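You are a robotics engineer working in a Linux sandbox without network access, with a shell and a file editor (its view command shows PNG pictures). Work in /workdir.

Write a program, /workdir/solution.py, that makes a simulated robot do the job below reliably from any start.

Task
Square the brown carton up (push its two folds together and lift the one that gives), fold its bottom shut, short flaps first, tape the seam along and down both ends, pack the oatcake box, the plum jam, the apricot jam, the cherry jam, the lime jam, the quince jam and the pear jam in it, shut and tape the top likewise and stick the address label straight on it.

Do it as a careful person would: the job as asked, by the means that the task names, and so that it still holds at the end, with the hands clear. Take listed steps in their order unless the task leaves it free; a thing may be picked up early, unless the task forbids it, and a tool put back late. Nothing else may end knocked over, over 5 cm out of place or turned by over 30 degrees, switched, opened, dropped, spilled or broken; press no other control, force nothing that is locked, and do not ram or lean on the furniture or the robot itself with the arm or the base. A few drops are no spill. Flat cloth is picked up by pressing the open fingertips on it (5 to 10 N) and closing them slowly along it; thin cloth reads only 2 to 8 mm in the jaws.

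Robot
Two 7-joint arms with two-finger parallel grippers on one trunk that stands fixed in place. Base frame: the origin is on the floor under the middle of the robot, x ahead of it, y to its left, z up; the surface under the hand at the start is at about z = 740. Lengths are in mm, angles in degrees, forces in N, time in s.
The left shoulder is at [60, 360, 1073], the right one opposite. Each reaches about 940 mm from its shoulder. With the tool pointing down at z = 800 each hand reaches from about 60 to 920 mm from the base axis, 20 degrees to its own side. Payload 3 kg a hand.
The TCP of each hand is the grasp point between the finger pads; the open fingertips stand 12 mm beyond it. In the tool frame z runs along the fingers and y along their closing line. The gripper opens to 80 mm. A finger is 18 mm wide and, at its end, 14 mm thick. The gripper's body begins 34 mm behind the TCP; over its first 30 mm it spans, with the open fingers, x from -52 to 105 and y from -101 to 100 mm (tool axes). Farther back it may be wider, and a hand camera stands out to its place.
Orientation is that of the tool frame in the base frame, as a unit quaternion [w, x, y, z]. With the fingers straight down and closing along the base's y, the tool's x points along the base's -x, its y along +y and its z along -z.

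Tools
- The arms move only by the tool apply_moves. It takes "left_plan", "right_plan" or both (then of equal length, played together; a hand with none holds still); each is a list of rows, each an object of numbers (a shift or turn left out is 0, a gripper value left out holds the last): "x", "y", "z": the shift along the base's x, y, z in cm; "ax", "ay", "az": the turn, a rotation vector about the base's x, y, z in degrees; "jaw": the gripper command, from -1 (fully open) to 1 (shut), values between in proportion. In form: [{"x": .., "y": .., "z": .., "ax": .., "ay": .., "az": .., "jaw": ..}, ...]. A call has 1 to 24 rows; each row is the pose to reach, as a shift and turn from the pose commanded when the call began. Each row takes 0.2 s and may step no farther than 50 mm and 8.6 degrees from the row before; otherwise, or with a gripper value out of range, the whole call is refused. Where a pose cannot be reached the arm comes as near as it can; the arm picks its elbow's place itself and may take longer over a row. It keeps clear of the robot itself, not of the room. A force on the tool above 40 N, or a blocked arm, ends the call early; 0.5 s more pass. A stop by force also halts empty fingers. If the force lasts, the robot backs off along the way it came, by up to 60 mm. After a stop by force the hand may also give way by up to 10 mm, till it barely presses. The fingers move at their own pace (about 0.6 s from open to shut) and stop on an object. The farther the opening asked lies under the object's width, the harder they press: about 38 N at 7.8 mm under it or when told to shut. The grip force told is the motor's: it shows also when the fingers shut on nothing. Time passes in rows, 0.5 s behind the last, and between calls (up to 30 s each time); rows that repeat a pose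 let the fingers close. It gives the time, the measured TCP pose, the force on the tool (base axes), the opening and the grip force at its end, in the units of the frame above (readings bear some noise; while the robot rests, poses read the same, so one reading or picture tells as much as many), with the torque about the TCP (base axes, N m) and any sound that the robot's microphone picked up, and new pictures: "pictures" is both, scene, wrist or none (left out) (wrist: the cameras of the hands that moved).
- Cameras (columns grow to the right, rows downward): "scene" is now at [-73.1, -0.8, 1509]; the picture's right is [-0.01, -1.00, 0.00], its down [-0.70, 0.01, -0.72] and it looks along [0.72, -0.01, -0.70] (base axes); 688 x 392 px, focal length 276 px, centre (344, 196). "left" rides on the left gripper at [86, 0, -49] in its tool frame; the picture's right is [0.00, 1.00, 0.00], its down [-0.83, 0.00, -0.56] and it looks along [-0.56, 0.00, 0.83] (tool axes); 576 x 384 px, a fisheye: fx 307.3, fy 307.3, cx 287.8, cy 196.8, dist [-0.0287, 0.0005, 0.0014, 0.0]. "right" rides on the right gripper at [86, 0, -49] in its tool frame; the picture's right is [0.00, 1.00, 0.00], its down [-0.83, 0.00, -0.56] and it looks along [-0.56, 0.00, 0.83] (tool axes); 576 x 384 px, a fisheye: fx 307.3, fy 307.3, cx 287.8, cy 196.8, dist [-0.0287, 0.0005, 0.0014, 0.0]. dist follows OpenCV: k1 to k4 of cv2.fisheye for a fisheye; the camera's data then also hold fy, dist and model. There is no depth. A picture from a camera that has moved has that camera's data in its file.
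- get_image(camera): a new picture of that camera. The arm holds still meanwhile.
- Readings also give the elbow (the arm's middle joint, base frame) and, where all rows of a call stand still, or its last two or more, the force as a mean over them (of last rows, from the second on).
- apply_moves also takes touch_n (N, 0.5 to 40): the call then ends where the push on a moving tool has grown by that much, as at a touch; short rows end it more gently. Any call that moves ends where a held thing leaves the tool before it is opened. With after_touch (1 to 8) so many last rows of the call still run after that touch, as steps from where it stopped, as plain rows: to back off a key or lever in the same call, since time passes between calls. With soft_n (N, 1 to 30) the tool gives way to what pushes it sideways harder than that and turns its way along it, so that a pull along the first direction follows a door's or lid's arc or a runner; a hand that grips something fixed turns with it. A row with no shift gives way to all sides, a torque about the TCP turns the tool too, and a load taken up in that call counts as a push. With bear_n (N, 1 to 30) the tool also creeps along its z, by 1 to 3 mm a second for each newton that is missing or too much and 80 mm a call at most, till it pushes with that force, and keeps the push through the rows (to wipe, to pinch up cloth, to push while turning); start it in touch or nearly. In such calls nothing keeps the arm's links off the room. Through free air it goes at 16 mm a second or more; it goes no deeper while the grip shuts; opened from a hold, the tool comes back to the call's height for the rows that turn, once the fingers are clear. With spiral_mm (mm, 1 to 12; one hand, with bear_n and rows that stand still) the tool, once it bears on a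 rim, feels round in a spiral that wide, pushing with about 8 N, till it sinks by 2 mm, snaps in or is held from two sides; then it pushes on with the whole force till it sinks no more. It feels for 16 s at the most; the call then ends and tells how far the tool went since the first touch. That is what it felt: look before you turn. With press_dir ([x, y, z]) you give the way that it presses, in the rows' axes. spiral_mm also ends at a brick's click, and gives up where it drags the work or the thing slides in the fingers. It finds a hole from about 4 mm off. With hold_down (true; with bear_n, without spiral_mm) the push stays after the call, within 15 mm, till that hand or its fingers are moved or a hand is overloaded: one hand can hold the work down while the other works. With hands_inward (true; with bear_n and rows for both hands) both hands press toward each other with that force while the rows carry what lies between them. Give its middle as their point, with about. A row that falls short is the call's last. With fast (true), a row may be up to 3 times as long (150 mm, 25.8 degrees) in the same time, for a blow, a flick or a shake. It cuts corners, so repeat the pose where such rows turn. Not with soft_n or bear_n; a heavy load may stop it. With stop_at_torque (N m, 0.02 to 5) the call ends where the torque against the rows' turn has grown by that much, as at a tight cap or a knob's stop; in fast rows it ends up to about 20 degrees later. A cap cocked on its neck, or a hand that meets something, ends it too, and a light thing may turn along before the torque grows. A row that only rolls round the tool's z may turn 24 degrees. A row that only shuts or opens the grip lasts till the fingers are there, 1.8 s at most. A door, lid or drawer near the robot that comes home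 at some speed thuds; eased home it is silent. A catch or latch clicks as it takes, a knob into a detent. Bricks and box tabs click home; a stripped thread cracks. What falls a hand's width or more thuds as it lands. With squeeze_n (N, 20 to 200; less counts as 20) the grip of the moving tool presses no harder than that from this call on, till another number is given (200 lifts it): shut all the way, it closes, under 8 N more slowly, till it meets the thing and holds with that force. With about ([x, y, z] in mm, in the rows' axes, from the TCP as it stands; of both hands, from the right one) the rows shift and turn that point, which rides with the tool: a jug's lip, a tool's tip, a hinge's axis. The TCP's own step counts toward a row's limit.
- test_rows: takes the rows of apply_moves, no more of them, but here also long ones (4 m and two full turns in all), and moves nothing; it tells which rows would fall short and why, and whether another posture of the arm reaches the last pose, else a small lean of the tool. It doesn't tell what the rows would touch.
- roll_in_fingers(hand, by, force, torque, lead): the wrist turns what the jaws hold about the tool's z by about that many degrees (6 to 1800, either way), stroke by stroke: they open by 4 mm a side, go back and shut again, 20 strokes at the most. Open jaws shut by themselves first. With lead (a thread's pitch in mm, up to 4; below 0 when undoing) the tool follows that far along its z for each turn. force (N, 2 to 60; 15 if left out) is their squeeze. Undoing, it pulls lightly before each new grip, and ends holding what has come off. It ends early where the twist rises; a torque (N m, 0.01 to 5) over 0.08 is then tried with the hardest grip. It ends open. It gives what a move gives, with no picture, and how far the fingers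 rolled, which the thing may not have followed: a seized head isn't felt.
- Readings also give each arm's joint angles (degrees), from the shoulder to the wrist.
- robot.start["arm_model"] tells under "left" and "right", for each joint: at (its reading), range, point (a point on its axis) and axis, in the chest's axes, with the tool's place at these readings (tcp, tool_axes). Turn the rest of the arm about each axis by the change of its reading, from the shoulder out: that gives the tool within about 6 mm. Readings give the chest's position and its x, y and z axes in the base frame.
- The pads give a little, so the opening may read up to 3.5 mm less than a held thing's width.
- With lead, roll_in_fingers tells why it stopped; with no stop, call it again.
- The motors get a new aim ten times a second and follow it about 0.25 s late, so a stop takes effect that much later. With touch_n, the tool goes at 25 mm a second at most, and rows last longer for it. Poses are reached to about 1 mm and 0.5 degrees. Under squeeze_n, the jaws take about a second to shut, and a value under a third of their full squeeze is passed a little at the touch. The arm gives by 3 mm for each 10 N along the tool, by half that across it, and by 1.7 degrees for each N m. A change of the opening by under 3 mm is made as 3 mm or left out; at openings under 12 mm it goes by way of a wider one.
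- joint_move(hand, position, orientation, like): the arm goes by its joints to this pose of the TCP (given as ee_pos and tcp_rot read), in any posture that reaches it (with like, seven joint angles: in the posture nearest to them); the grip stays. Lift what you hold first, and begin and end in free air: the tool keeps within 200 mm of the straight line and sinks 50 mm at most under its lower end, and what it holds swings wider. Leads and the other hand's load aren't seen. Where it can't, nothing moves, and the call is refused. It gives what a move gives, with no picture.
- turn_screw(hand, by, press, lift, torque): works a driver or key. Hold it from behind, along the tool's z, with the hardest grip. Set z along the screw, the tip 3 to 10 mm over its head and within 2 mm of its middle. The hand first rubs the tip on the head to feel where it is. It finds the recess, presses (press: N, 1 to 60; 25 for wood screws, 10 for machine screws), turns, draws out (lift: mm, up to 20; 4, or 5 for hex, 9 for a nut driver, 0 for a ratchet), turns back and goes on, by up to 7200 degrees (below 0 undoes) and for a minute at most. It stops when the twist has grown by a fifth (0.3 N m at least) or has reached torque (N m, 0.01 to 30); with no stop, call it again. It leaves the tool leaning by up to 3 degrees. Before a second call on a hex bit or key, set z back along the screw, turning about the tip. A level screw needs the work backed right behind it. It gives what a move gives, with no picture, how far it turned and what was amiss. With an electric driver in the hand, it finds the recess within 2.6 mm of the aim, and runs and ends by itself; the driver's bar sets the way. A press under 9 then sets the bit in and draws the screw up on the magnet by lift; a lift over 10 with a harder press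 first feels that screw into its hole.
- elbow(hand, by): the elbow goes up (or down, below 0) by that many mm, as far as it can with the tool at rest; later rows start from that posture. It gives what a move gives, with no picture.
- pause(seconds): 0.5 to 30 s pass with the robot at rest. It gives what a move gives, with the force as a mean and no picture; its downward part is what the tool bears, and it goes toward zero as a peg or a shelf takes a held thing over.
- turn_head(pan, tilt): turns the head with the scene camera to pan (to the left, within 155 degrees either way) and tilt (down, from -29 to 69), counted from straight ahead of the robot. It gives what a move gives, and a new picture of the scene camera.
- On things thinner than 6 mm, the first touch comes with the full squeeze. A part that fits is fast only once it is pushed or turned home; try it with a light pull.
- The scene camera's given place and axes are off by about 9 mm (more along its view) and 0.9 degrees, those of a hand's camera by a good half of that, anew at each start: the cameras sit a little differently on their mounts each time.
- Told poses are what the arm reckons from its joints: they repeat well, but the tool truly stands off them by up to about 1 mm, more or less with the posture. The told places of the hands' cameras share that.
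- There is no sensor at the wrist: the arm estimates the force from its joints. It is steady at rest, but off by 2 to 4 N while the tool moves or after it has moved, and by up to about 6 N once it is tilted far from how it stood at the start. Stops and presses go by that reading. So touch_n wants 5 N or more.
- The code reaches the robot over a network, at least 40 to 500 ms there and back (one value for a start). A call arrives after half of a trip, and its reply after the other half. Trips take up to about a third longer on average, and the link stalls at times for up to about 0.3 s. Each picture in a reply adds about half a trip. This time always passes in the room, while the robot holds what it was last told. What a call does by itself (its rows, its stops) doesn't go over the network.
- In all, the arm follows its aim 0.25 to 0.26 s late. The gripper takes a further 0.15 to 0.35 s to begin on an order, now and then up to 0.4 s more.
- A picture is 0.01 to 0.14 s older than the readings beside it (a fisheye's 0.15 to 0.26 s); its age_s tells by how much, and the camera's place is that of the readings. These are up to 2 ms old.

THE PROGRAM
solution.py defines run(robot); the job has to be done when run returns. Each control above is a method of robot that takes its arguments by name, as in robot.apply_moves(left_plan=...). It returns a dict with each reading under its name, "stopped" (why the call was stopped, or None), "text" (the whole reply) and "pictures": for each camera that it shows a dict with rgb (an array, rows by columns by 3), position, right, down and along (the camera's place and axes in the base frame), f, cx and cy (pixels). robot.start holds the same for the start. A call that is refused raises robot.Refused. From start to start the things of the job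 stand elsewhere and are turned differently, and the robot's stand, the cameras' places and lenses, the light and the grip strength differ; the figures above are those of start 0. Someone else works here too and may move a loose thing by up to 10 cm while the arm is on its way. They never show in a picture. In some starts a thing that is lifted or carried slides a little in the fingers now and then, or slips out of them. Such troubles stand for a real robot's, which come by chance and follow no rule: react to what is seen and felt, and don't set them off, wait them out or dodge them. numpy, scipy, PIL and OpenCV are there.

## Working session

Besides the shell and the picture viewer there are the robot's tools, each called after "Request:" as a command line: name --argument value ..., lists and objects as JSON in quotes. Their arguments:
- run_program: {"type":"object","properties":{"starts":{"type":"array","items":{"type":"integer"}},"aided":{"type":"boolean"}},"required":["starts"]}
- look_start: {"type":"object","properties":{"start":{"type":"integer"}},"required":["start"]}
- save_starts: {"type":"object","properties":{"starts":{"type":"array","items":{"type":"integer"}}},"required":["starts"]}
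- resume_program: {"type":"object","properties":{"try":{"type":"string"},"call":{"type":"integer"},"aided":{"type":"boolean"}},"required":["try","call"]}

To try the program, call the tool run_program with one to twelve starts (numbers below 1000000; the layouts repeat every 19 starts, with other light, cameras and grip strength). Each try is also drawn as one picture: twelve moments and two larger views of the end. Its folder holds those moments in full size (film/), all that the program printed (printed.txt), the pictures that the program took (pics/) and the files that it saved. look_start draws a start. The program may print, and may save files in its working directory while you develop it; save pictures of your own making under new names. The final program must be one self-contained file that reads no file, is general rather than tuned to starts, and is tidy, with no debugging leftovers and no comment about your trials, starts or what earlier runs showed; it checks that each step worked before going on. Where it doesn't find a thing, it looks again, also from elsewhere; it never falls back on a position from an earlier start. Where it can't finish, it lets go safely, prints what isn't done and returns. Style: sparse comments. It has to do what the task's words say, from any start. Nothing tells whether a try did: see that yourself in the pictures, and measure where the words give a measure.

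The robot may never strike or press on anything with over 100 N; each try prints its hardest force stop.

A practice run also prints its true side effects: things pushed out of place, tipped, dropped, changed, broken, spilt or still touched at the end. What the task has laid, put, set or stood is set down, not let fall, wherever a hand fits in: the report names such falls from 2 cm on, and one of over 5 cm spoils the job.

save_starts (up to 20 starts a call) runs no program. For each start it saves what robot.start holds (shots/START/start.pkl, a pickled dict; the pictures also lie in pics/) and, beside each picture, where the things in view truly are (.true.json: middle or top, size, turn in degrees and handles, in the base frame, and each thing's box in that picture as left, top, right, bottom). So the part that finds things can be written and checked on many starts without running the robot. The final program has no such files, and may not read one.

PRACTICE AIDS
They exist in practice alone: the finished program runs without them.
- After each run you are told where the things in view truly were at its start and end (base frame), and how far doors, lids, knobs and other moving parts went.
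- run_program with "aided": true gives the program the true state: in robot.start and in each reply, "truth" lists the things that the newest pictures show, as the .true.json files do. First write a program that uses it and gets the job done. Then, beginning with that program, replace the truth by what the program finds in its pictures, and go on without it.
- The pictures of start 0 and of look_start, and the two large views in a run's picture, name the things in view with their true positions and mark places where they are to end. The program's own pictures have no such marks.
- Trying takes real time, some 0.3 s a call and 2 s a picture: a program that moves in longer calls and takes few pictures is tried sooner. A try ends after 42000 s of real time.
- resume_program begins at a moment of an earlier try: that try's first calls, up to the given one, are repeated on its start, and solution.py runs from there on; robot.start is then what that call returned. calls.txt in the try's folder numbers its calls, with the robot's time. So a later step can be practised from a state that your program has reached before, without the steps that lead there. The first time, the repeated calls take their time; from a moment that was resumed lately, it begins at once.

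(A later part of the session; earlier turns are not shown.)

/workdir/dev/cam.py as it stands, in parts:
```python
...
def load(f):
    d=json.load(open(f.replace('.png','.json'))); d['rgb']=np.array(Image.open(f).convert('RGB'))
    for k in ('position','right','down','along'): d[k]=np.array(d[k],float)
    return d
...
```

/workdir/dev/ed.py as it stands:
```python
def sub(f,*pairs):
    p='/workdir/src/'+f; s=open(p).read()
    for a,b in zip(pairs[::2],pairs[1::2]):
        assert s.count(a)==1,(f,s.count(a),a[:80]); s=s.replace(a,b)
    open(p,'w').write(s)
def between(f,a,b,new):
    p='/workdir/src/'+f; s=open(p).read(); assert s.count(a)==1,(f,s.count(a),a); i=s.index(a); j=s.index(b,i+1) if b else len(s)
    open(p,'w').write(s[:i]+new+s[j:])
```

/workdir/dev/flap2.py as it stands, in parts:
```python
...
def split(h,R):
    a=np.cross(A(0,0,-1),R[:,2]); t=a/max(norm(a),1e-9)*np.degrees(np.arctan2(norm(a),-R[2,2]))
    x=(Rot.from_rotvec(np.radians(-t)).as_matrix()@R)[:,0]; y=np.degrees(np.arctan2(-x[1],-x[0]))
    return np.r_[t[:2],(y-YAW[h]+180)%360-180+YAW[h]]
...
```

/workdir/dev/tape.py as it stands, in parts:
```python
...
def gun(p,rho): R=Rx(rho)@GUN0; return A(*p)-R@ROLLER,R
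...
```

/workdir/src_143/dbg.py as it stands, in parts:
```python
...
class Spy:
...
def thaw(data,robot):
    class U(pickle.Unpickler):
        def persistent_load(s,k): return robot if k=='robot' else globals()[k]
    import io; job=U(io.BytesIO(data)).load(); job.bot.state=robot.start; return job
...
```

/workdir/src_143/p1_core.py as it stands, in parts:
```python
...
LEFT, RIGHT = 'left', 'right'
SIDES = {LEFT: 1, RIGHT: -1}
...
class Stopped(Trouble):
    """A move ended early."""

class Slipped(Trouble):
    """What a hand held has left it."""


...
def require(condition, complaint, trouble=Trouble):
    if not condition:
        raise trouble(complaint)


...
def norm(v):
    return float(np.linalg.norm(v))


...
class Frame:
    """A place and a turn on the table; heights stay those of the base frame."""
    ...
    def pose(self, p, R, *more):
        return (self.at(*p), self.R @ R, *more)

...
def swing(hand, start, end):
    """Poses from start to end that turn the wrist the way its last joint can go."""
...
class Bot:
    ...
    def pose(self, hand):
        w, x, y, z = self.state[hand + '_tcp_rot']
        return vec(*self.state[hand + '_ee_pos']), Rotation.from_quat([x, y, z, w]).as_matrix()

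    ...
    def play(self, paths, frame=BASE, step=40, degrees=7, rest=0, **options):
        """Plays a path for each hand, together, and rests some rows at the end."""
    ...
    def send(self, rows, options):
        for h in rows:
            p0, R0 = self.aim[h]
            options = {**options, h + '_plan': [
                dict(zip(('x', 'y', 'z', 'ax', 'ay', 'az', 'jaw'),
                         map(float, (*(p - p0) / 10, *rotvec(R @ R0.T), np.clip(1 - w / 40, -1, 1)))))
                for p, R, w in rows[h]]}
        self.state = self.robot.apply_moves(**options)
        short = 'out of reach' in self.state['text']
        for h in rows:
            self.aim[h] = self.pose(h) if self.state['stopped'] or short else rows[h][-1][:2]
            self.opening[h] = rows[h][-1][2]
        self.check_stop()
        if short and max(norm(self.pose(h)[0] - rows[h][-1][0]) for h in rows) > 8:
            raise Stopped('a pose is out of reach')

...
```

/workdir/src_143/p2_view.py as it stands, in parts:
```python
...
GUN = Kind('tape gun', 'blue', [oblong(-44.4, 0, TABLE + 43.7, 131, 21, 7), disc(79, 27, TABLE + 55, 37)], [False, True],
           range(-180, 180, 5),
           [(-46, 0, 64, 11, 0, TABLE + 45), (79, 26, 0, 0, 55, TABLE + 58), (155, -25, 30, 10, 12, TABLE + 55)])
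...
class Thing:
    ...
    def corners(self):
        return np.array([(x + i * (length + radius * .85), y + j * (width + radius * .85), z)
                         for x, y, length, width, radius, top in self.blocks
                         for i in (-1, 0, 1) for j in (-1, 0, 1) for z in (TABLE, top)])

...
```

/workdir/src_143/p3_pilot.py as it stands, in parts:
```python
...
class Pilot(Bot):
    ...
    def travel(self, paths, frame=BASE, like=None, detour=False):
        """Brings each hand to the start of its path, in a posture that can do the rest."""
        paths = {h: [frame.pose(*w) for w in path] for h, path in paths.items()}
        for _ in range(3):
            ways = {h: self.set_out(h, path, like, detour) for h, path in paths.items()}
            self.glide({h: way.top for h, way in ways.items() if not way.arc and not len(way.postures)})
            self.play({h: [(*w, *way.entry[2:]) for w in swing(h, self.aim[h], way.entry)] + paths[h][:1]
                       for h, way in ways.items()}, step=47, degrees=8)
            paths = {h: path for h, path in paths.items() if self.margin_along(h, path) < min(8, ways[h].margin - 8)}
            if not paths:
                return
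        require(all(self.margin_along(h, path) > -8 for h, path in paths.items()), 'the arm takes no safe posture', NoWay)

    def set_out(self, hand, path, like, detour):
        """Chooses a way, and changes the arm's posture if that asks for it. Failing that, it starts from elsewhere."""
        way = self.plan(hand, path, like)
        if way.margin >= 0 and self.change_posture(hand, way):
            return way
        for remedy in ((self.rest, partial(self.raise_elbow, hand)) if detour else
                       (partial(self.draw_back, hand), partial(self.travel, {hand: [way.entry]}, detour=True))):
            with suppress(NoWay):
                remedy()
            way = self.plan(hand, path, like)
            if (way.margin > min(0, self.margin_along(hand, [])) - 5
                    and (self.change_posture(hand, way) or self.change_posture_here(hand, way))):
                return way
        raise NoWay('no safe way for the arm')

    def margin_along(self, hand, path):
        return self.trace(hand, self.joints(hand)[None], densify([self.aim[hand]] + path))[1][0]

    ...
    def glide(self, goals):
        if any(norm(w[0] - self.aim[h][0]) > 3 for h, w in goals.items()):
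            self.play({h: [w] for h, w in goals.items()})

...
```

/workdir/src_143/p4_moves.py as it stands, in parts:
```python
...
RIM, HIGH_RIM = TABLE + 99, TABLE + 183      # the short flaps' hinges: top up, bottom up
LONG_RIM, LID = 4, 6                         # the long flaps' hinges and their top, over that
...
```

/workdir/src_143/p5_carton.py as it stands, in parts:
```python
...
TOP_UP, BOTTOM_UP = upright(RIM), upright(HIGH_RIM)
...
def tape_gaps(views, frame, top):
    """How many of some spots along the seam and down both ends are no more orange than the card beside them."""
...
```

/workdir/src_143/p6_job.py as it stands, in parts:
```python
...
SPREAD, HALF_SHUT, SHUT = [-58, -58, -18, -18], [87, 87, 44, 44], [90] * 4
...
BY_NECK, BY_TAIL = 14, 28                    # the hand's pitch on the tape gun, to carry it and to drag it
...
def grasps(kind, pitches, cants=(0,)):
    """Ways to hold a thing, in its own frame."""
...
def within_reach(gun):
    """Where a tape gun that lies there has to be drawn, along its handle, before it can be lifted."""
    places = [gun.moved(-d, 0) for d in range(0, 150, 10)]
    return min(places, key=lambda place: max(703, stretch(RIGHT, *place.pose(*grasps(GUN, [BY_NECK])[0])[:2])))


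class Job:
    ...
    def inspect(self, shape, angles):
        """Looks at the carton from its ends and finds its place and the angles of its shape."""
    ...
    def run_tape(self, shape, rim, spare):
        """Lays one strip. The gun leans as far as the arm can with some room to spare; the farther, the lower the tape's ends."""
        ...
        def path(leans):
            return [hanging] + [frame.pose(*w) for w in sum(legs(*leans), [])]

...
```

View /workdir/runs/143_start163/film.png

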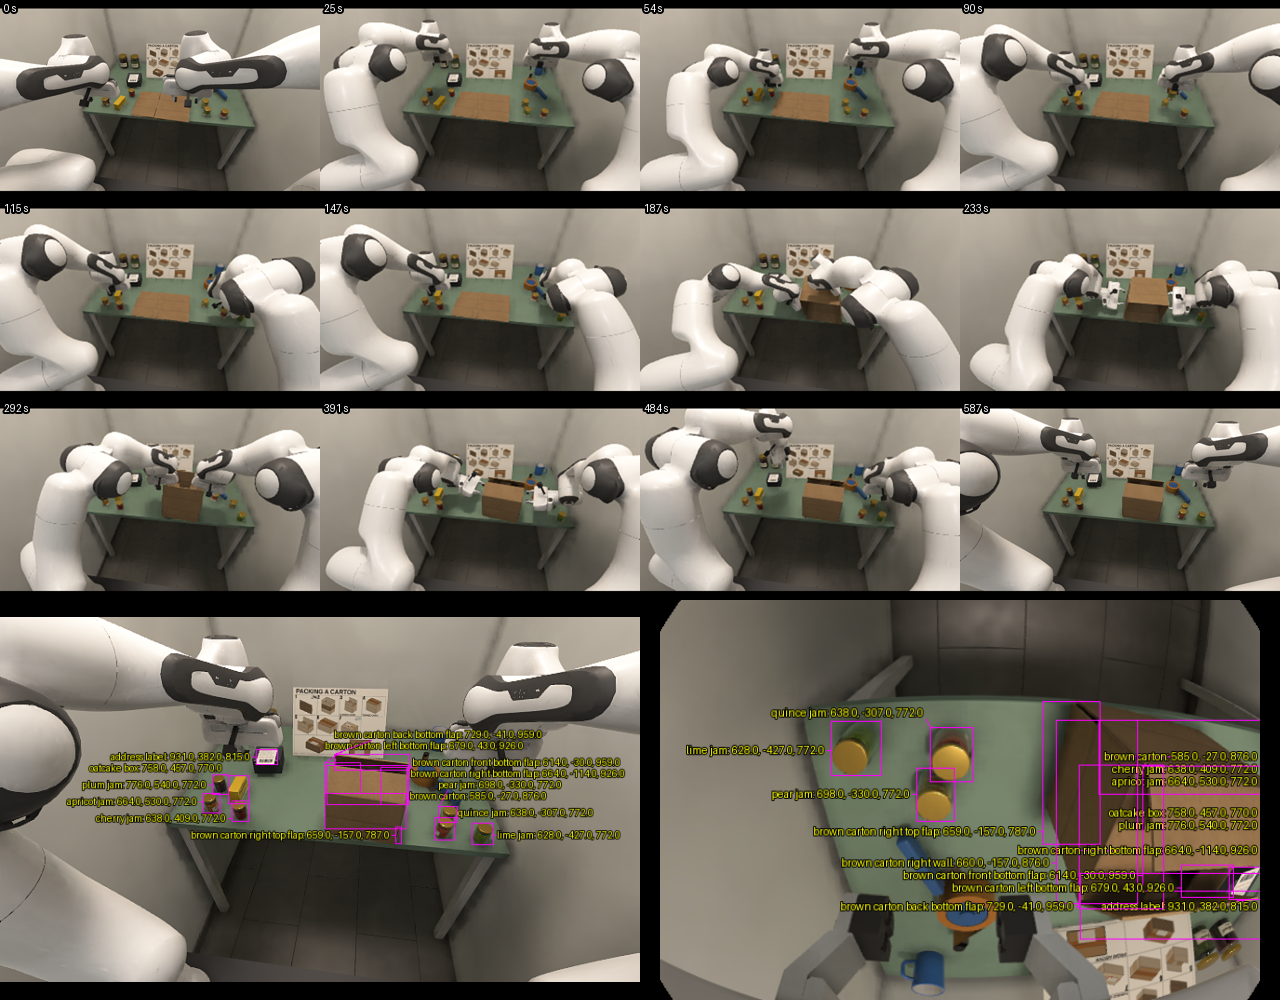

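View /workdir/v/a.png

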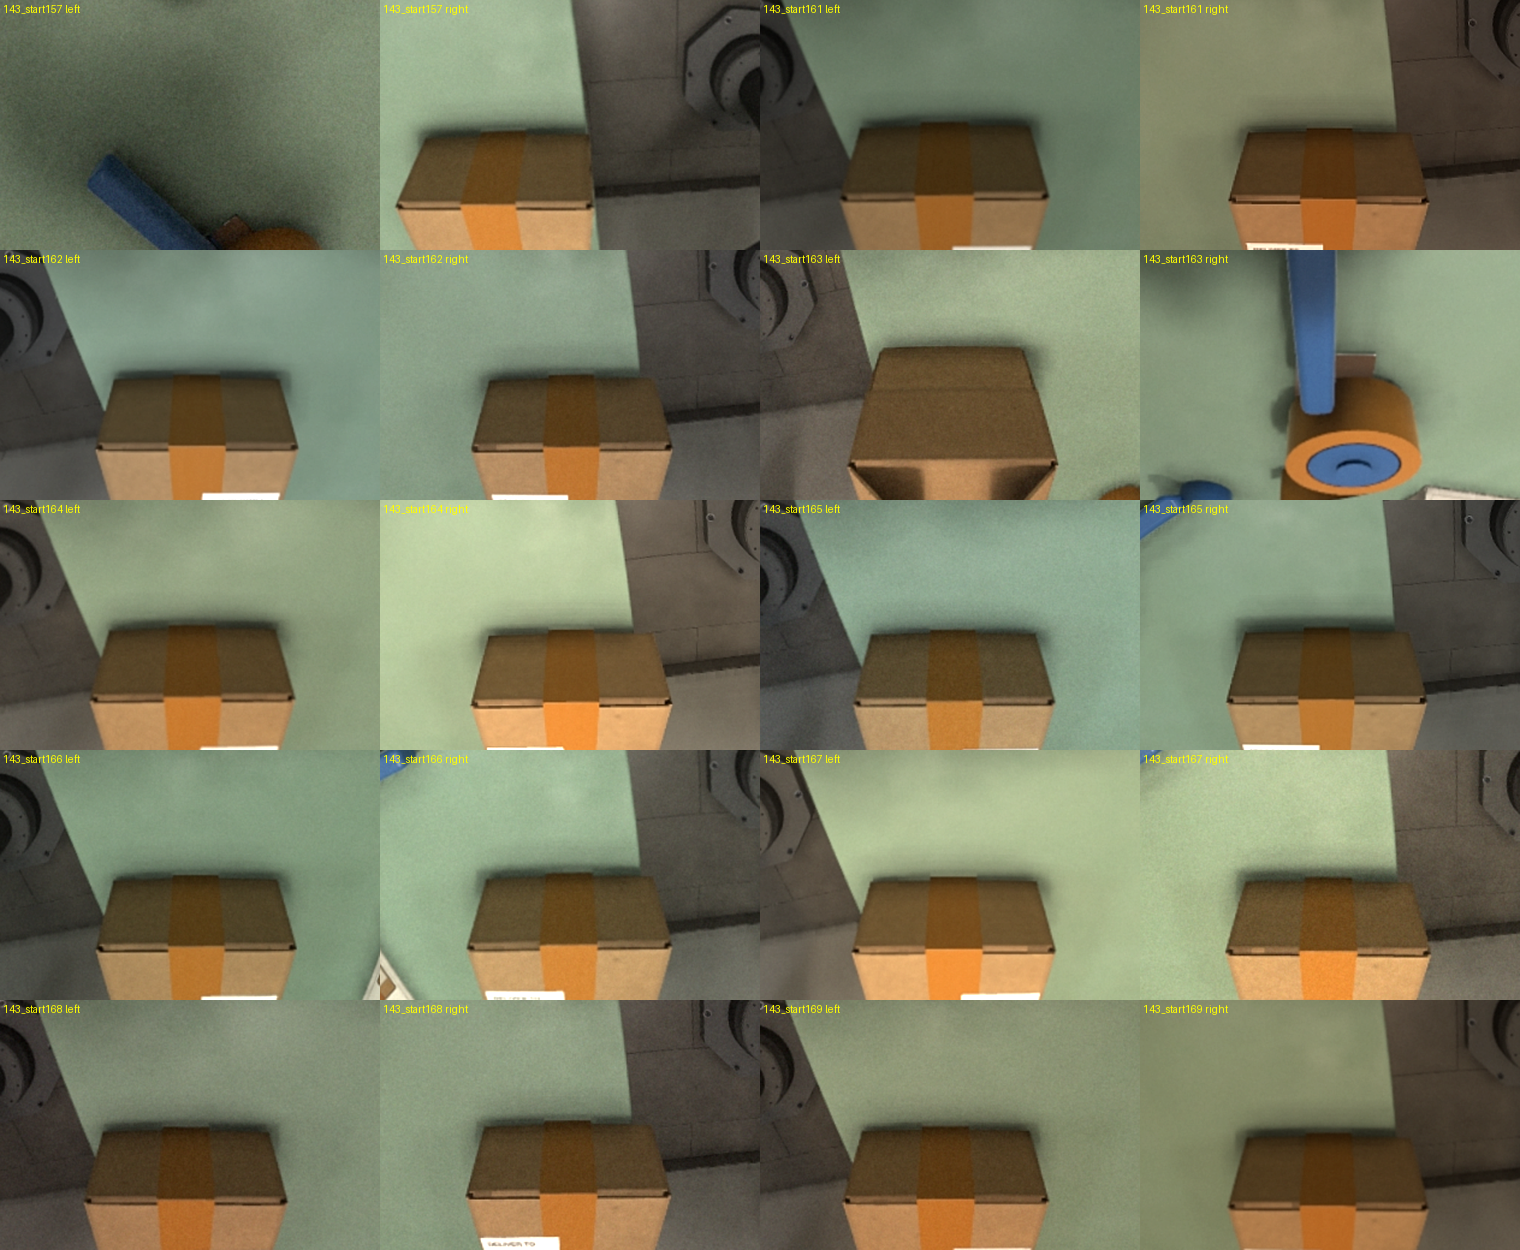

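```bash
cd /workdir; ls runs/143_start163; sed -n 195,260p runs/143_start163/calls.txt | tr '\n' ';'; echo; cat src/go.sh; cat src/dbg.py | sed -n 1,140p
```

```text
calls.txt
film
film.png
pics
printed.txt
solution.py
195 450.9 s pause;196 451.2 s get_image;197 452.4 s apply_moves;198 454.6 s apply_moves;199 456.8 s apply_moves;200 458.8 s apply_moves;201 463.6 s apply_moves;202 467.2 s apply_moves;203 472.1 s apply_moves;204 473.7 s apply_moves;205 475.1 s apply_moves;206 476.2 s apply_moves;207 480.5 s apply_moves;208 482.4 s joint_move;209 484.2 s apply_moves;210 485.5 s pause;211 485.8 s get_image;212 487.0 s apply_moves;213 489.2 s apply_moves;214 491.4 s apply_moves;215 493.4 s apply_moves;216 498.6 s apply_moves;217 499.8 s apply_moves;218 503.4 s apply_moves;219 508.2 s apply_moves;220 509.6 s apply_moves;221 510.9 s apply_moves;222 512.1 s apply_moves;223 515.9 s apply_moves;224 517.2 s pause;225 517.5 s get_image;226 517.9 s get_image;227 520.9 s apply_moves;228 522.2 s apply_moves;229 523.5 s pause;230 523.8 s get_image;231 525.6 s apply_moves;232 527.8 s apply_moves;233 529.4 s apply_moves;234 530.3 s apply_moves;235 532.1 s apply_moves;236 533.7 s apply_moves;237 535.1 s apply_moves;238 536.3 s apply_moves;239 537.9 s apply_moves;240 539.0 s apply_moves;241 540.3 s pause;242 540.5 s get_image;243 541.9 s apply_moves;244 544.1 s apply_moves;245 545.7 s apply_moves;246 547.8 s apply_moves;247 552.4 s apply_moves;248 557.4 s apply_moves;249 559.5 s pause;250 560.8 s apply_moves;251 564.6 s joint_move;252 566.5 s apply_moves;253 569.5 s apply_moves;254 574.1 s apply_moves;255 576.5 s apply_moves;256 577.9 s apply_moves;257 579.1 s apply_moves;258 583.7 s apply_moves;259 586.5 s apply_moves;
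#!/bin/bash
# go.sh ORACLE first last [run]   builds the dev solution; with a run, embeds that run's state for the first step
cd /workdir/src
python3 - "$@" <<'P' > /tmp/x_run.py
import sys,glob,base64
o,first,last=sys.argv[1:4]; print('ORACLE =',bool(int(o)))
if len(sys.argv)>4:
    f=glob.glob(f'/workdir/runs/{sys.argv[4]}/state{first}_*.pkl')[0]; n=int(f[:-4].split('_')[-1]); print('resume at call',n,file=sys.stderr)
    print(f'import base64\ndef run(robot): drive(robot,{first},{last},base64.b64decode({base64.b64encode(open(f,"rb").read())!r}),{n})')
else: print(f'def run(robot): drive(robot,{first},{last})')
P
./mk.sh dbg.py $EXTRA /tmp/x_run.py
# ---- development only
import json, sys, time, pickle, traceback, os
np.set_printoptions(precision=1,suppress=True,linewidth=220)
class Spy:
    def __init__(s,r,n=0): s.r=r; s.start=r.start; s.Refused=r.Refused; s.n=n; s.tag=''; s.truth={}; s.T={}; s.log=open('log.jsonl','w')
    def say(s,*a):
        s.log.write(json.dumps(dict(call='say',n=s.n,tag=s.tag,text=' '.join(map(str,a))))+'\n'); s.log.flush()
    def __getattr__(s,name):
        f=getattr(s.r,name)
        def call(**k):
            try: out=f(**k)
            except s.Refused as e: s.say('REFUSED',name,e,*(np.round(k[a]) for a in ('position','like') if a in k)); raise
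            s.n+=1
            rec={a:v for a,v in out.items() if a not in('pictures','text')}; rec.update(n=s.n,call=name,tag=s.tag)
            fr=[x for x in traceback.extract_stack()[:-1] if x.filename.endswith('solution.py')]
            rec['where']='>'.join(f'{x.name}:{x.lineno}' for x in fr if x.name not in('run','<lambda>','send','<module>','<listcomp>','drive'))
            note=' / '.join(l for l in out['text'].split('\n') if l.strip() and not l.startswith(('time_s','left_','right_','chest','head','truth','stops so far','picture')) and 'joints allow' not in l)
            rec['note']=note
            if name=='get_image':
                s.truth[k['camera']]={t['name']:t for t in out.get('truth') or []}; s.T.update(s.truth[k['camera']]); p=out['pictures'][k['camera']]
                rec['camera']=k['camera']; rec['pic']={a:v for a,v in p.items() if a!='rgb'}
                rec['file']=f"p{s.n:03d}_{k['camera']}.png"; cv2.imwrite(rec['file'],np.asarray(p['rgb'])[...,::-1]); rec['note']=''
            else: rec.pop('truth',None)
            s.log.write(json.dumps(rec,default=lambda a:np.asarray(a).tolist())+'\n'); s.log.flush()
            return out
        return call
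def oracle(T,shape,angles,old):
    C={k[13:]:v for k,v in T.items() if k.startswith('brown carton')}
    ang=[C[k]['now'] if 'back' not in k else 180-C[k]['now'] for k in ('left wall','right wall','back wall') if k in C]
    W={k:vec(*C[k]['centre']) for k in ('left wall','right wall') if k in C}
    if len(W)==2: c=(W['left wall']+W['right wall'])/2; f=Frame(*c[:2],bearing(W['left wall']-W['right wall'])-90)
    else:
        k=next(iter(W)); ax=[C[n]['axis'] for n in C if n.endswith('flap') and n.startswith(('left','right'))]
        yaw=wrap(bearing(ax[0]),180) if ax else old.yaw
        f=Frame(*W[k][:2],yaw).moved(0,-122 if k[0]=='l' else 122)
    if shape is lying: return f,ang[:1],ang[:1]
    part=' bottom flap' if shape is BOTTOM_UP else ' top flap'
    names=('left','right')+(('back','front') if shape is BOTTOM_UP else ('front','back'))
    return f,[C[n+part]['now'] if n+part in C else a for n,a in zip(names,angles)],ang[:1]
ORACLE=False
def trueframe(T,thing):
    n={'label':'address label','tape gun':'blue tape gun','flat carton':'brown carton'}.get(thing.name,thing.name)
    if n not in T: return None
    t=T[n]
    if thing.kind is LABEL: return Frame(*t['centre'][:2],t['yaw']+90)
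    if thing.kind is GUN: return Frame(*t['handles'][0][:2],t['yaw']).moved(50,0)
    if thing.kind is FLAT: return Frame(*t['centre'][:2],t['yaw']+90).moved(0,-85)
    return Frame(*t['centre'][:2],t['yaw'])
class DevJob(Job):
    def steps(s):
        a=super().steps(); return a if s.flap<0 else a[:1]+(('making room',lambda:s.make_room(s.squaring_zone(0,s.best_slide(0)))),)+a[1:]
    def refind(s,thing,views,*a,**k):
        old=thing.frame; ok=Job.refind(s,thing,views,*a,**k); t=trueframe(s.robot.T,thing); f=thing.frame
        e=None if t is None else vec(*t.local(f.origin)[:2],0 if thing.kind is JAR else wrap(f.yaw-t.yaw,180))
        s.robot.say('REFIND' if not ok or f.distance(old)>5 or e is not None and abs(e).max()>2.5 else 'refind',thing.name,ok,'LYING'*(thing.kind is FALLEN_BOX),'moved',round(f.distance(old),1),'err',e); return ok
    def find_fallen(s,jar,views):
        ok=Job.find_fallen(s,jar,views); t=s.robot.T.get(jar.name); f=jar.frame
        s.robot.say('FALLEN',jar.name,ok,(round(f.x),round(f.y),round(f.yaw)),'true',t and t['centre'],'scores',[round(x[0],2) for x in FALLEN_JAR.search(views,f,200,200,2)]); return ok
    def fit_carton(s,shape,angles,choices=()):
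        r=s.robot; T={}
        for h in SIDES: T.update(r.truth.get(h,{}))
        try: tr=oracle(T,shape,angles,s.carton.frame) if T else None
        except Exception: tr=None
        got=Job.fit_carton(s,shape,angles,choices)
        d=lambda f:(round(f.x,1),round(f.y,1),round(f.yaw,1))
        r.say('CARTON',{lying:'lying',TOP_UP:'top',BOTTOM_UP:'bottom'}[shape],2,'guess',d(s.carton.frame),[round(a) for a in angles],'got',d(got[0]),[round(a) for a in got[1]],round(float(got[2]),2),*(('true',d(tr[0]),[round(a) for a in tr[1]],tr[2]) if tr else ()))
        return got
class DevSide(DevJob,SidelongJob): pass
def freeze(job):
    K={JAR:'JAR',BOX:'BOX',FALLEN_BOX:'FALLEN_BOX',FALLEN_JAR:'FALLEN_JAR',LABEL:'LABEL',GUN:'GUN',FLAT:'FLAT'}
    class P(pickle.Pickler):
        def persistent_id(s,o):
            if isinstance(o,Kind): return K[o]
            if o is job.robot: return 'robot'
            if isinstance(o,type) and o.__name__ in globals() and globals()[o.__name__] is o and o.__module__!='numpy' and not o.__module__.startswith('scipy'): return o.__name__
    import io; f=io.BytesIO(); st=job.bot.state; job.bot.state=None; job.views=[]; P(f).dump(job); job.bot.state=st; return f.getvalue()
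def thaw(data,robot):
    class U(pickle.Unpickler):
        def persistent_load(s,k): return robot if k=='robot' else globals()[k]
    import io; job=U(io.BytesIO(data)).load(); job.bot.state=robot.start; return job
def drive(robot,first=0,last=99,state=None,n=0):
    r=Spy(robot,n); job=(DevSide if find_bench(robot)[0].local(SHOULDERS[RIGHT])[0] < -620 else DevJob)(r) if state is None else thaw(state,r); t0=time.time()
    for i,(name,step) in enumerate(job.steps()):
        if not first<=i<=last: continue
        r.tag=name; r.say('STEP',i,name,'wall',round(time.time()-t0))
        if i: open(f'state{i}_{r.n}.pkl','wb').write(freeze(job))
        try: step()
        except Exception as e:
            w='>'.join(f'{x.name}:{x.lineno}' for x in traceback.extract_tb(e.__traceback__)[1:])
            print('FAIL',i,name,r.n,w,repr(e)[:300]); r.say('FAIL',w,repr(e)); 
            for h in SIDES: r.get_image(camera=h)
            return job
        if i==0: r.say('THINGS',[(t.name[:5],round(t.frame.x),round(t.frame.y),round(t.frame.yaw)) for t in job.bot.things],'table',round(job.bot.table.x),round(job.bot.table.y),round(job.bot.table.yaw,1),job.bot.half_width)
    open(f'state{i+1 if last==99 else last+1}_{r.n}.pkl','wb').write(freeze(job))
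    print('done',r.n,round(time.time()-t0)); return job
_travel=Pilot.travel
def travel(s,paths,frame=BASE,*a,**k):
    _travel(s,paths,frame,*a,**k)
    for h,p in paths.items():
        m=s.margin_along(h,[frame.pose(*w) for w in p])
        if m<10 and hasattr(s.robot,'say'): s.robot.say('MARGIN',h,round(m),'>'.join(x.name for x in traceback.extract_stack()[-4:-1]))
Pilot.travel=travel
```

```bash
cd /workdir/src; ./go.sh 0 0 5; tail -2 ../solution.py
```

```text
ORACLE = False
def run(robot): drive(robot,0,5)
```

Request:
run_program --starts '[163]' --aided true

```text
start 163: the program ran to its end; ended at 660 s after 286 calls; force stops 0; side effects: none; picture: runs/144_start163/film.png
truly, at the start (base frame, mm): oatcake box middle [666.0, 417.0, 770.0], turned -14.0 degrees; brown carton inside top [665.0, 195.0, 828.0], turned -93.0 degrees; plum jam middle [776.0, 540.0, 772.0], turned 118.0 degrees; apricot jam middle [664.0, 530.0, 772.0], turned -15.0 degrees; cherry jam middle [787.0, 362.0, 772.0], turned 86.0 degrees; lime jam middle [650.0, -210.0, 772.0], turned -99.0 degrees; quince jam middle [644.0, -322.0, 772.0], turned -120.0 degrees; pear jam middle [732.0, -204.0, 772.0], turned -72.0 degrees; address label middle [931.0, 382.0, 815.0], turned -84.0 degrees; brown carton back bottom flap middle [607.0, 28.0, 752.0], turned to 0.0 degrees (shut 90.0, open 0.0); brown carton right bottom flap middle [609.0, -8.0, 745.0], turned to -0.0 degrees (shut 90.0, open 0.0); brown carton left bottom flap middle [622.0, 232.0, 749.0], turned to 0.0 degrees (shut 90.0, open 0.0); brown carton front bottom flap middle [616.0, 197.0, 742.0], turned to 0.0 degrees (shut 90.0, open 0.0); brown carton back wall middle [700.0, 23.0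, 752.0], turned to 178.0 degrees (shut 90.0, open 0.0)
truly, at the end (base frame, mm): brown carton middle [589.0, -23.0, 876.0], turned -98.0 degrees; oatcake box middle [758.0, 457.0, 770.0], turned 0.0 degrees; brown carton inside top [675.0, -35.0, 921.0], turned -98.0 degrees; plum jam middle [776.0, 540.0, 772.0], turned 118.0 degrees; apricot jam middle [664.0, 530.0, 772.0], turned -15.0 degrees; cherry jam middle [639.0, 409.0, 772.0], turned 85.0 degrees; lime jam middle [627.0, -426.0, 772.0], turned 21.0 degrees; quince jam middle [626.0, -282.0, 772.0], turned 151.0 degrees; pear jam middle [700.0, -331.0, 772.0], turned -9.0 degrees; address label middle [931.0, 382.0, 815.0], turned -84.0 degrees; brown carton right bottom flap middle [664.0, -113.0, 923.0], turned to 89.8 degrees (shut 90.0, open 0.0); brown carton right wall middle [657.0, -156.0, 876.0], turned to 89.9 degrees (shut 90.0, open 0.0); brown carton left wall middle [693.0, 85.0, 876.0], turned to 89.9 degrees (shut 90.0, open 0.0); brown carton left bottom flap middle [687.0, 43.0, 923.0], turned to 89.7 degrees (shut 90.0, open 0.0); brown carton front bottom flap middle [632.0, -29.0, 927.0], turned to 90.0 degrees (shut 90.0, open 0.0); brown carton back bottom flap middle [718.0, -42.0, 927.0], turned to 90.0 degrees (shut 90.0, open 0.0)
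truly, parts that move: brown carton back bottom flap turns from 90 (shut) to 0 (open) degrees: 0 at the start, 0 to 90.1 on the way, 90 at the end; brown carton right bottom flap turns from 90 (shut) to 0 (open) degrees: -0 at the start, -0 to 100.4 on the way, 89.8 at the end; brown carton left bottom flap turns from 90 (shut) to 0 (open) degrees: 0 at the start, 0 to 101.1 on the way, 89.7 at the end; brown carton front bottom flap turns from 90 (shut) to 0 (open) degrees: 0 at the start, 0 to 90 on the way, 90 at the end; brown carton back wall turns from 90 (shut) to 0 (open) degrees: 178 at the start, 45 to 178 on the way, 90.1 at the end; brown carton left wall turns from 90 (shut) to 0 (open) degrees: 2 at the start, 2 to 135 on the way, 89.9 at the end; brown carton left top flap turns from 90 (shut) to 0 (open) degrees: 0 at the start, 0 to 0 on the way, -0 at the end; brown carton front top flap turns from 90 (shut) to 0 (open) degrees: 0 at the start, 0 to 1.1 on the way, 1.1 at the end
done 281 790
```

```bash
cd /workdir; python3 dev/lg.py 144_start163 215 262 | cut -c1-260
```

```text
215 pause pick:1459>look:1302>rest:269 l[620 397 1050]F[2 0 1]w80 r[876 -340 837]F[0 0 -1]w56 
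216 get_i take_gun:1684>pick:1459>look:1303  
216 refind tape gun True  moved 0.4 err [1.9 1.4 0.5]
217 apply pick:1466>take:1473>play:249 l[620 397 1050]F[-1 0 0]w80 r[877 -340 799]F[-1 -1 -2]w56 
218 apply take:1474>feel:289>play:249 l[620 397 1051]F[-1 0 0]w80 r[876 -339 769]F[-1 0 0]w56 
219 apply take:1474>grip:283>play:249 l[620 397 1051]F[-1 0 0]w80 r[876 -339 769]F[0 0 0]w22 
220 apply take:1483>shift:279>play:249 l[620 397 1050]F[-1 0 -1]w80 r[876 -339 857]F[-2 -1 -6]w22 
221 apply travel:2248>travel:797>play:249 l[710 170 1085]F[-2 -2 1]w0 r[876 -340 857]F[-2 0 -6]w22 
222 apply set_out:807>change_posture:836>play:249 l[710 170 1085]F[-3 -3 2]w0 r[763 -228 1141]F[-2 -1 -1]w22 
223 apply set_out:807>change_posture:836>play:249 l[710 170 1085]F[-2 -4 4]w0 r[569 -20 1220]F[-3 -4 -5]w22 
224 apply set_out:807>change_posture:841>play:249 l[710 170 1085]F[-2 -4 4]w0 r[570 -20 1220]F[-3 -4 -4]w22 
225 joint set_out:807>change_posture:845>reposture:307 l[710 170 1085]F[-2 -2 2]w0 r[570 -20 1220]F[-4 -2 -3]w22 
226 apply travel:2248>travel:797>play:249 l[710 170 1085]F[-2 -2 2]w0 r[570 -20 1220]F[-3 -4 -3]w22 
227 apply handle:1554>get_ready:1884>play:249 l[710 11 1084]F[-3 -2 3]w0 r[570 -20 1220]F[-5 -4 -3]w22 
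228 apply handle:1554>get_ready:1885>play:249 l[610 10 1084]F[1 -3 1]w0 r[570 -20 1220]F[-6 -4 -2]w22 
229 apply handle:1554>get_ready:1886>play:249 l[634 201 1085]F[-3 -2 2]w0 r[570 -20 1220]F[-5 -5 -4]w22 
230 apply handle:1554>get_ready:1888>play:249 l[634 200 1085]F[-2 -1 2]w0 r[637 -282 1164]F[-4 -3 -1]w22 
231 apply travel:2248>travel:797>play:249 l[660 112 1066]F[-1 -2 2]w79 r[638 -282 1164]F[-5 -5 -3]w22 
232 apply travel:2248>travel:797>play:249 l[682 34 1050]F[-1 0 2]w79 r[638 -282 1164]F[-5 -4 -4]w22 
233 apply tape:1848>run_tape:1894>play:249 l[683 34 998]F[0 1 2]w79 r[638 -282 1164]F[-5 -5 -3]w22 
234 apply tape:1848>run_tape:1895>play:249 l[684 34 944]F[-1 -1 10]w40 r[637 -282 1164]F[-5 -4 -3]w22 
235 apply tape:1848>run_tape:1897>play:249 l[684 34 944]F[0 -2 10]w40 r[626 -355 974]F[-5 -4 -1]w22 
236 apply tape:1848>run_tape:1899>play:249 l[684 36 944]F[0 2 10]w40 r[632 -326 974]F[-6 -10 -2]w22 heard: rip
237 apply tape:1848>run_tape:1900>play:249 l[684 36 944]F[0 2 11]w40 r[636 -289 1074]F[-5 -5 -2]w22 heard: rip, rip
238 apply tape:1848>run_tape:1900>play:249 l[684 36 944]F[0 1 10]w39 r[649 -199 1118]F[-4 -5 5]w22 heard: rip
239 apply press:301>shift:279>play:249 l[684 36 944]F[0 1 10]w39 r[649 -199 1118]F[-5 -5 5]w22 
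240 apply press:301>shift:279>play:249 l[684 36 944]F[0 1 10]w39 r[649 -199 1118]F[-5 -5 6]w22 
241 apply tape:1848>run_tape:1903>play:249 l[684 36 944]F[0 1 11]w39 r[662 -110 1120]F[-4 -5 7]w22 heard: rip, rip
242 apply tape:1848>run_tape:1904>play:249 l[682 34 952]F[-1 -2 3]w39 r[662 -110 1120]F[-5 -4 6]w22 
243 apply tape:1848>run_tape:1905>play:249 l[687 380 1229]F[0 -1 2]w80 r[662 -110 1120]F[-6 -5 7]w22 
244 apply tape:1848>run_tape:1906>play:249 l[687 379 1229]F[2 0 2]w80 r[682 21 1128]F[-4 -6 10]w22 heard: rip, rip
245 apply tape:1848>run_tape:1906>play:249 l[687 379 1229]F[1 -2 2]w80 r[700 152 1110]F[-6 -6 4]w22 heard: rip, rip
246 apply tape:1848>run_tape:1906>play:249 l[687 379 1229]F[2 0 0]w80 r[712 235 1043]F[-3 -2 0]w22 
247 apply tape:1848>run_tape:1907>play:249 l[668 -71 1117]F[2 0 2]w80 r[712 235 1044]F[-4 -4 1]w22 
248 apply tape:1848>run_tape:1909>play:249 l[690 -90 961]F[1 1 3]w80 r[712 235 1044]F[-4 -5 2]w22 
249 apply tape:1848>run_tape:1910>play:249 l[690 -90 941]F[0 1 8]w80 r[712 235 1044]F[-3 -4 2]w22 
250 apply tape:1848>run_tape:1911>play:249 l[690 -91 941]F[0 -1 7]w80 r[715 264 990]F[-4 1 -3]w22 heard: rip
251 apply tape:1848>run_tape:1912>play:249 l[690 -91 941]F[0 -1 7]w80 r[715 258 950]F[-2 1 -4]w24 heard: rip
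252 apply tape:1848>run_tape:1913>play:249 l[690 -91 941]F[0 0 7]w80 r[713 240 1023]F[-4 -4 -3]w23 
253 apply tape:1848>run_tape:1914>play:249 l[645 18 1219]F[0 1 1]w80 r[713 241 1023]F[-4 -3 -2]w23 
254 apply tape:1848>run_tape:1916>play:249 l[692 408 1249]F[0 1 1]w80 r[713 241 1023]F[-4 -4 -2]w23 
255 apply run_tape:1917>handle:1554>play:249 l[692 408 1249]F[2 -1 1]w80 r[657 -152 1234]F[-2 -3 -3]w22 heard: snap
256 apply set_out:807>change_posture:841>play:249 l[692 408 1249]F[2 -1 2]w80 r[657 -151 1234]F[-2 -4 -3]w22 
256 REFUSED joint_move it found no way there; nothing moved [ 876. -340.  897.] [  5.  56.  -8.  62.  15.  50. -29.]
256 REFUSED joint_move it found no way there; nothing moved [ 876. -340.  897.] [  5.  55.  -6.  63.  14.  50. -28.]
256 REFUSED joint_move it found no way there; nothing moved [ 876. -340.  897.] [  6.  56.  -9.  62.  16.  50. -30.]
256 REFUSED joint_move it found no way there; nothing moved [ 876. -340.  897.] [  8.  56. -12.  62.  19.  50. -31.]
256 REFUSED joint_move it found no way there; nothing moved [ 876. -340.  897.] [  9.  56. -14.  62.  21.  51. -31.]
257 apply travel:2248>travel:797>play:249 l[692 408 1249]F[1 0 2]w80 r[605 -230 1151]F[-3 -2 -4]w22 
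258 apply travel:2248>travel:797>play:249 l[692 408 1249]F[0 1 1]w80 r[560 -300 1080]F[-1 0 -4]w22 
259 apply travel:2248>travel:797>play:249 l[692 408 1249]F[0 0 1]w80 r[876 -340 858]F[-3 -2 -3]w22 
260 apply put:1496>feel:289>play:249 l[692 408 1249]F[0 -1 0]w80 r[877 -340 770]F[-2 -1 5]w22 
261 apply let_go:1505>grip:283>play:249 l[692 408 1249]F[0 0 0]w80 r[876 -340 770]F[0 -2 -1]w36 
262 apply let_go:1508>shift:279>play:249 l[692 408 1249]F[1 -1 0]w80 r[876 -340 796]F[-2 -1 -2]w36 
```

```bash
cd /workdir; grep -l "out of reach" runs/1[0-4]*/log.jsonl | wc -l; ls -d runs/1[0-4]?_* | wc -l; python3 - <<'E'
import json,glob,collections
for f in sorted(glob.glob('/workdir/runs/1[0-4]?_*/log.jsonl')):
    for x in map(json.loads,open(f)):
        t=x.get('note','')+x.get('text','')
        if 'out of reach' in t: print(f.split('/')[-2],x['n'],x.get('where','')[-90:],t[:170])
E
ls runs/144_start163/*.pkl; sed -n 272,312p src/p1_core.py; ls src/x_*; cat src/mk.sh
```

```text
14
137
110_start75 86 square:1652>open_out:1675>play:237 right hand out of reach, approached as far as the arm can: row 1 (row 1: joint 1 at its end (1 is at the shoulder); short by 4.0 mm and 0.0 degrees)
110_start75 86  FAIL square:1652>open_out:1675>play:237>send:253 Trouble('a pose is out of reach')
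110_start77 445 tape:1736>run_tape:1787>mind_elbow:822 left hand out of reach, approached as far as the arm can: row 1
110_start79 463 tape:1736>run_tape:1787>mind_elbow:822 left hand out of reach, approached as far as the arm can: row 1
110_start82 196 tape:1736>run_tape:1787>mind_elbow:822 left hand out of reach, approached as far as the arm can: row 1
110_start83 452 tape:1736>run_tape:1787>mind_elbow:822 left hand out of reach, approached as far as the arm can: row 1
115_start102 231 tape:1760>run_tape:1811>mind_elbow:836 left hand out of reach, approached as far as the arm can: row 1
115_start93 454 tape:1760>run_tape:1811>mind_elbow:836 left hand out of reach, approached as far as the arm can: row 1
115_start94 187 tape:1760>run_tape:1811>mind_elbow:836 left hand out of reach, approached as far as the arm can: row 1
116_start114 204 tape:1760>run_tape:1812>mind_elbow:836 left hand out of reach, approached as far as the arm can: row 1
116_start121 455 tape:1760>run_tape:1812>mind_elbow:836 left hand out of reach, approached as far as the arm can: row 1
123_start131 356  FAIL pack:1847><genexpr>:1847>handle:1492><lambda>:1847>stow:1852>fetch:1595>require:31 Trouble('the pear jam is out of reach')
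123_start133 432 tape:1763>run_tape:1813>play:239 left hand out of reach, approached as far as the arm can: row 4 (row 4: the arm would meet the other arm; short by 38.0 mm and 0.0 degrees)
123_start133 432  FAIL <lambda>:1937>tape:1763>run_tape:1813>play:239>send:255 Stopped('a pose is out of reach')
124_start149 285  FAIL pack:1852><genexpr>:1852>handle:1495><lambda>:1852>stow:1857>fetch:1598>require:31 Trouble('the cherry jam is out of reach')
132_start24 714 tape:2100>tape:1834>run_tape:1892>mind_elbow:859 left hand out of reach, approached as far as the arm can: row 1
runs/144_start163/state1_20.pkl
runs/144_start163/state2_87.pkl
runs/144_start163/state3_106.pkl
runs/144_start163/state4_120.pkl
runs/144_start163/state5_163.pkl
runs/144_start163/state6_281.pkl
    def check_stop(self):
        why = self.state['stopped']
        if why:
            raise Slipped('a thing slipped out of the fingers') if 'left the tool' in why else Stopped(why.split(';')[0])

    def shift(self, shifts, frame=BASE, **options):
        """Moves hands by one or more offsets from where they are aimed."""
        self.play({h: [(self.aim[h][0] + frame.R @ d, self.aim[h][1]) for d in np.atleast_2d(ds)]
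                   for h, ds in shifts.items()}, **options)

    def grip(self, hand, opening, **options):
        self.play({hand: [(*self.aim[hand], opening)]}, rest=1, **options)
        return self.width(hand)

    def feel(self, hand, places, newtons=7):
        """Goes slowly to one or more places, and tells whether a touch ended the move."""
        try:
            self.play({hand: [(p, self.aim[hand][1]) for p in np.atleast_2d(places)]}, step=5, touch_n=newtons)
        except Stopped:
            return True
        return False

    def press(self, hands, push, newtons, stiffness, reach):
        """Creeps along each hand's way till push() reads this force. Gives the distance gone."""
        gone = 0
        for _ in range(6):
            step = np.clip((newtons - push()) / stiffness, max(-4, -reach - gone), min(4, reach - gone))
            if abs(newtons - push()) < max(2, newtons / 7) or abs(step) < .2:
                break
            self.shift({h: way * step for h, way in hands.items()}, step=3, rest=2)
            gone += step
        return gone

    def reposture(self, hand, p, R, like):
        x, y, z, w = Rotation.from_matrix(R).as_quat()
        self.state = self.robot.joint_move(hand=hand, position=[float(v) for v in p], like=[float(v) for v in like],
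                                           orientation=[float(v) for v in (w, x, y, z)])
        self.aim[hand] = self.pose(hand)
        self.check_stop()


src/x_card.py
src/x_fall.py
src/x_fine.py
src/x_lay.py
src/x_slide.py
src/x_survey.py
src/x_tuck.py
src/x_up.py
#!/bin/bash
cd /workdir/src; cat p[0-9]_*.py "$@" > /workdir/solution.py; python3 -m py_compile /workdir/solution.py
```

```bash
cd /workdir/dev; cat > e.py <<'EOF'
from ed import *
sub('p1_core.py',
'''class Slipped(Trouble):''',
'''class FellShort(Stopped):
    """An arm did not get as far as it was told."""


class Slipped(Trouble):''',
"raise Stopped('a pose is out of reach')", "raise FellShort('a pose is out of reach')")
between('p3_pilot.py', """        for _ in range(3):
            ways = {h: self.set_out""", "    def set_out(",
"""        for _ in range(3):
            with suppress(FellShort):
                ways = {h: self.set_out(h, path, like, detour) for h, path in paths.items()}
                self.glide({h: way.top for h, way in ways.items() if not way.arc and not len(way.postures)})
                self.play({h: [(*w, *way.entry[2:]) for w in swing(h, self.aim[h], way.entry)] + paths[h][:1]
                           for h, way in ways.items()}, step=47, degrees=8)
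                paths = {h: path for h, path in paths.items() if self.margin_along(h, path) < min(8, ways[h].margin - 8)}
            if not paths:
                return
        require(all(norm(self.aim[h][0] - path[0][0]) < 10 and self.margin_along(h, path) > -8 for h, path in paths.items()),
                'the arm takes no safe posture', NoWay)

""")
EOF
python3 e.py; cd ../src; python3 - <<'E' > x_short.py
import base64
print(f'''import base64
STATE={base64.b64encode(open("/workdir/runs/144_start163/state5_163.pkl","rb").read())!r}
def run(robot):
    print(robot.start['text'][:1500])
    r=Spy(robot,248); job=thaw(base64.b64decode(STATE),r); bot=job.bot; r.tag='taping the bottom'
    bot.aim={{h:bot.pose(h) for h in SIDES}}; bot.opening={{LEFT:0,RIGHT:0}}
    job.carton.frame=Frame(672,-35.5,-5.7)
    for t in job.goods:
        for n,p in dict(lime=(628,-427),quince=(638,-307),pear=(698,-330)).items():
            if t.name.startswith(n): t.frame=Frame(*p,0)
    job.gun_home=job.gun.frame; job.gun.frame=within_reach(job.gun.frame); g=grasps(GUN,[BY_NECK])[0]
    bot.things.remove(job.gun); job.held[RIGHT]=job.gun,g; bot.load[RIGHT]=(job.gun.corners()-g[0])@g[1]
    job.take_gun=lambda:None
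    job.run_tape(BOTTOM_UP,HIGH_RIM,0)
    a=job.inspect(BOTTOM_UP,SHUT); print(a,tape_gaps(job.views,job.carton.frame,HIGH_RIM+LID))
''')
E
./mk.sh dbg.py x_short.py
```

```text
(no output)
```

Request:
resume_program --try "143_start163" --call 248 --aided true

```text
start 163: the program ran to its end; ended at 704 s after 54 calls; force stops 0; side effects: none; picture: runs/145_start163/film.png
truly, at the start (base frame, mm): oatcake box middle [666.0, 417.0, 770.0], turned -14.0 degrees; brown carton inside top [665.0, 195.0, 828.0], turned -93.0 degrees; plum jam middle [776.0, 540.0, 772.0], turned 118.0 degrees; apricot jam middle [664.0, 530.0, 772.0], turned -15.0 degrees; cherry jam middle [787.0, 362.0, 772.0], turned 86.0 degrees; lime jam middle [650.0, -210.0, 772.0], turned -99.0 degrees; quince jam middle [644.0, -322.0, 772.0], turned -120.0 degrees; pear jam middle [732.0, -204.0, 772.0], turned -72.0 degrees; address label middle [931.0, 382.0, 815.0], turned -84.0 degrees; brown carton back bottom flap middle [607.0, 28.0, 752.0], turned to 0.0 degrees (shut 90.0, open 0.0); brown carton right bottom flap middle [609.0, -8.0, 745.0], turned to -0.0 degrees (shut 90.0, open 0.0); brown carton left bottom flap middle [622.0, 232.0, 749.0], turned to 0.0 degrees (shut 90.0, open 0.0); brown carton front bottom flap middle [616.0, 197.0, 742.0], turned to 0.0 degrees (shut 90.0, open 0.0); brown carton back wall middle [700.0, 23.0, 752.0], turned to 178.0 degrees (shut 90.0, open 0.0)
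truly, at the end (base frame, mm): brown carton middle [585.0, -27.0, 876.0], turned -96.0 degrees; oatcake box middle [758.0, 457.0, 770.0], turned 0.0 degrees; brown carton inside top [671.0, -36.0, 921.0], turned -96.0 degrees; plum jam middle [776.0, 540.0, 772.0], turned 118.0 degrees; apricot jam middle [664.0, 530.0, 772.0], turned -15.0 degrees; cherry jam middle [638.0, 409.0, 772.0], turned 85.0 degrees; lime jam middle [628.0, -427.0, 772.0], turned 22.0 degrees; quince jam middle [638.0, -307.0, 772.0], turned -176.0 degrees; pear jam middle [698.0, -330.0, 772.0], turned -103.0 degrees; address label middle [931.0, 382.0, 815.0], turned -84.0 degrees; brown carton right wall middle [660.0, -157.0, 876.0], turned to 89.9 degrees (shut 90.0, open 0.0); brown carton left wall middle [683.0, 86.0, 876.0], turned to 89.9 degrees (shut 90.0, open 0.0); brown carton left bottom flap middle [679.0, 43.0, 923.0], turned to 89.8 degrees (shut 90.0, open 0.0); brown carton right bottom flap middle [664.0, -114.0, 923.0], turned to 89.8 degrees (shut 90.0, open 0.0); brown carton back bottom flap middle [715.0, -40.0, 927.0], turned to 90.1 degrees (shut 90.0, open 0.0); brown carton front bottom flap middle [628.0, -31.0, 927.0], turned to 90.1 degrees (shut 90.0, open 0.0)
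truly, parts that move: brown carton back bottom flap turns from 90 (shut) to 0 (open) degrees: 0 at the start, 0 to 90.2 on the way, 90.1 at the end; brown carton right bottom flap turns from 90 (shut) to 0 (open) degrees: -0 at the start, -0 to 100.7 on the way, 89.8 at the end; brown carton left bottom flap turns from 90 (shut) to 0 (open) degrees: 0 at the start, 0 to 101.1 on the way, 89.8 at the end; brown carton front bottom flap turns from 90 (shut) to 0 (open) degrees: 0 at the start, 0 to 90.1 on the way, 90.1 at the end; brown carton back wall turns from 90 (shut) to 0 (open) degrees: 178 at the start, 45.3 to 178 on the way, 90.1 at the end; brown carton left wall turns from 90 (shut) to 0 (open) degrees: 2 at the start, 2 to 134.7 on the way, 89.9 at the end; brown carton left top flap turns from 90 (shut) to 0 (open) degrees: 0 at the start, 0 to 0 on the way, -0 at the end; brown carton front top flap turns from 90 (shut) to 0 (open) degrees: 0 at the start, 0 to 1.4 on the way, 1.2 at the end
time_s: 557.4
left_ee_pos: [710.4, 170.2, 1085.1]
left_tcp_rot: [0.445, 0.549, -0.549, 0.446]
left_contact_force: [-3.6, -1.6, 1.5]
left_wrist_torque: [0.41, 0.31, 0.03]
left_gripper_width: 0.0
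left_finger_force: 0.1
left_joint angles: [4.7, 26.0, -6.0, 98.1, 81.9, 85.4, 56.3]
left_elbow: [271.8, 351.2, 1320.9]
right_ee_pos: [875.1, -339.8, 1114.5]
right_tcp_rot: [0.118, -0.197, 0.973, 0.024]
right_contact_force: [-2.6, -2.1, -4.1]
right_wrist_torque: [0.05, 0.03, 0.09]
right_gripper_width: 22.0
right_finger_force: 24.1
right_joint angles: [3.2, 58.7, -11.5, 24.5, 15.5, 84.5, -24.4]
right_elbow: [372.9, -358.9, 1168.0]
right hand out of reach, approached as far as the arm can: row 8 (row 8: the arm is stretched; short by 22.0 mm and 0.0 degrees)
right joints allow a turn about the tool's z of: [140.0, -190.0]
chest position: [0.0, 0.1, 1073.0]
chest axes: [[1.0, 0.0, -0.0001], [0.0, 1.0, 0.0], [0.0001, 0.0, 1.0]]
head pan, tilt: [7.0, 41.9]
[np.float64(110.25), np.float64(69.75), np.float64(90.0), np.float64(90.0)] 0
```

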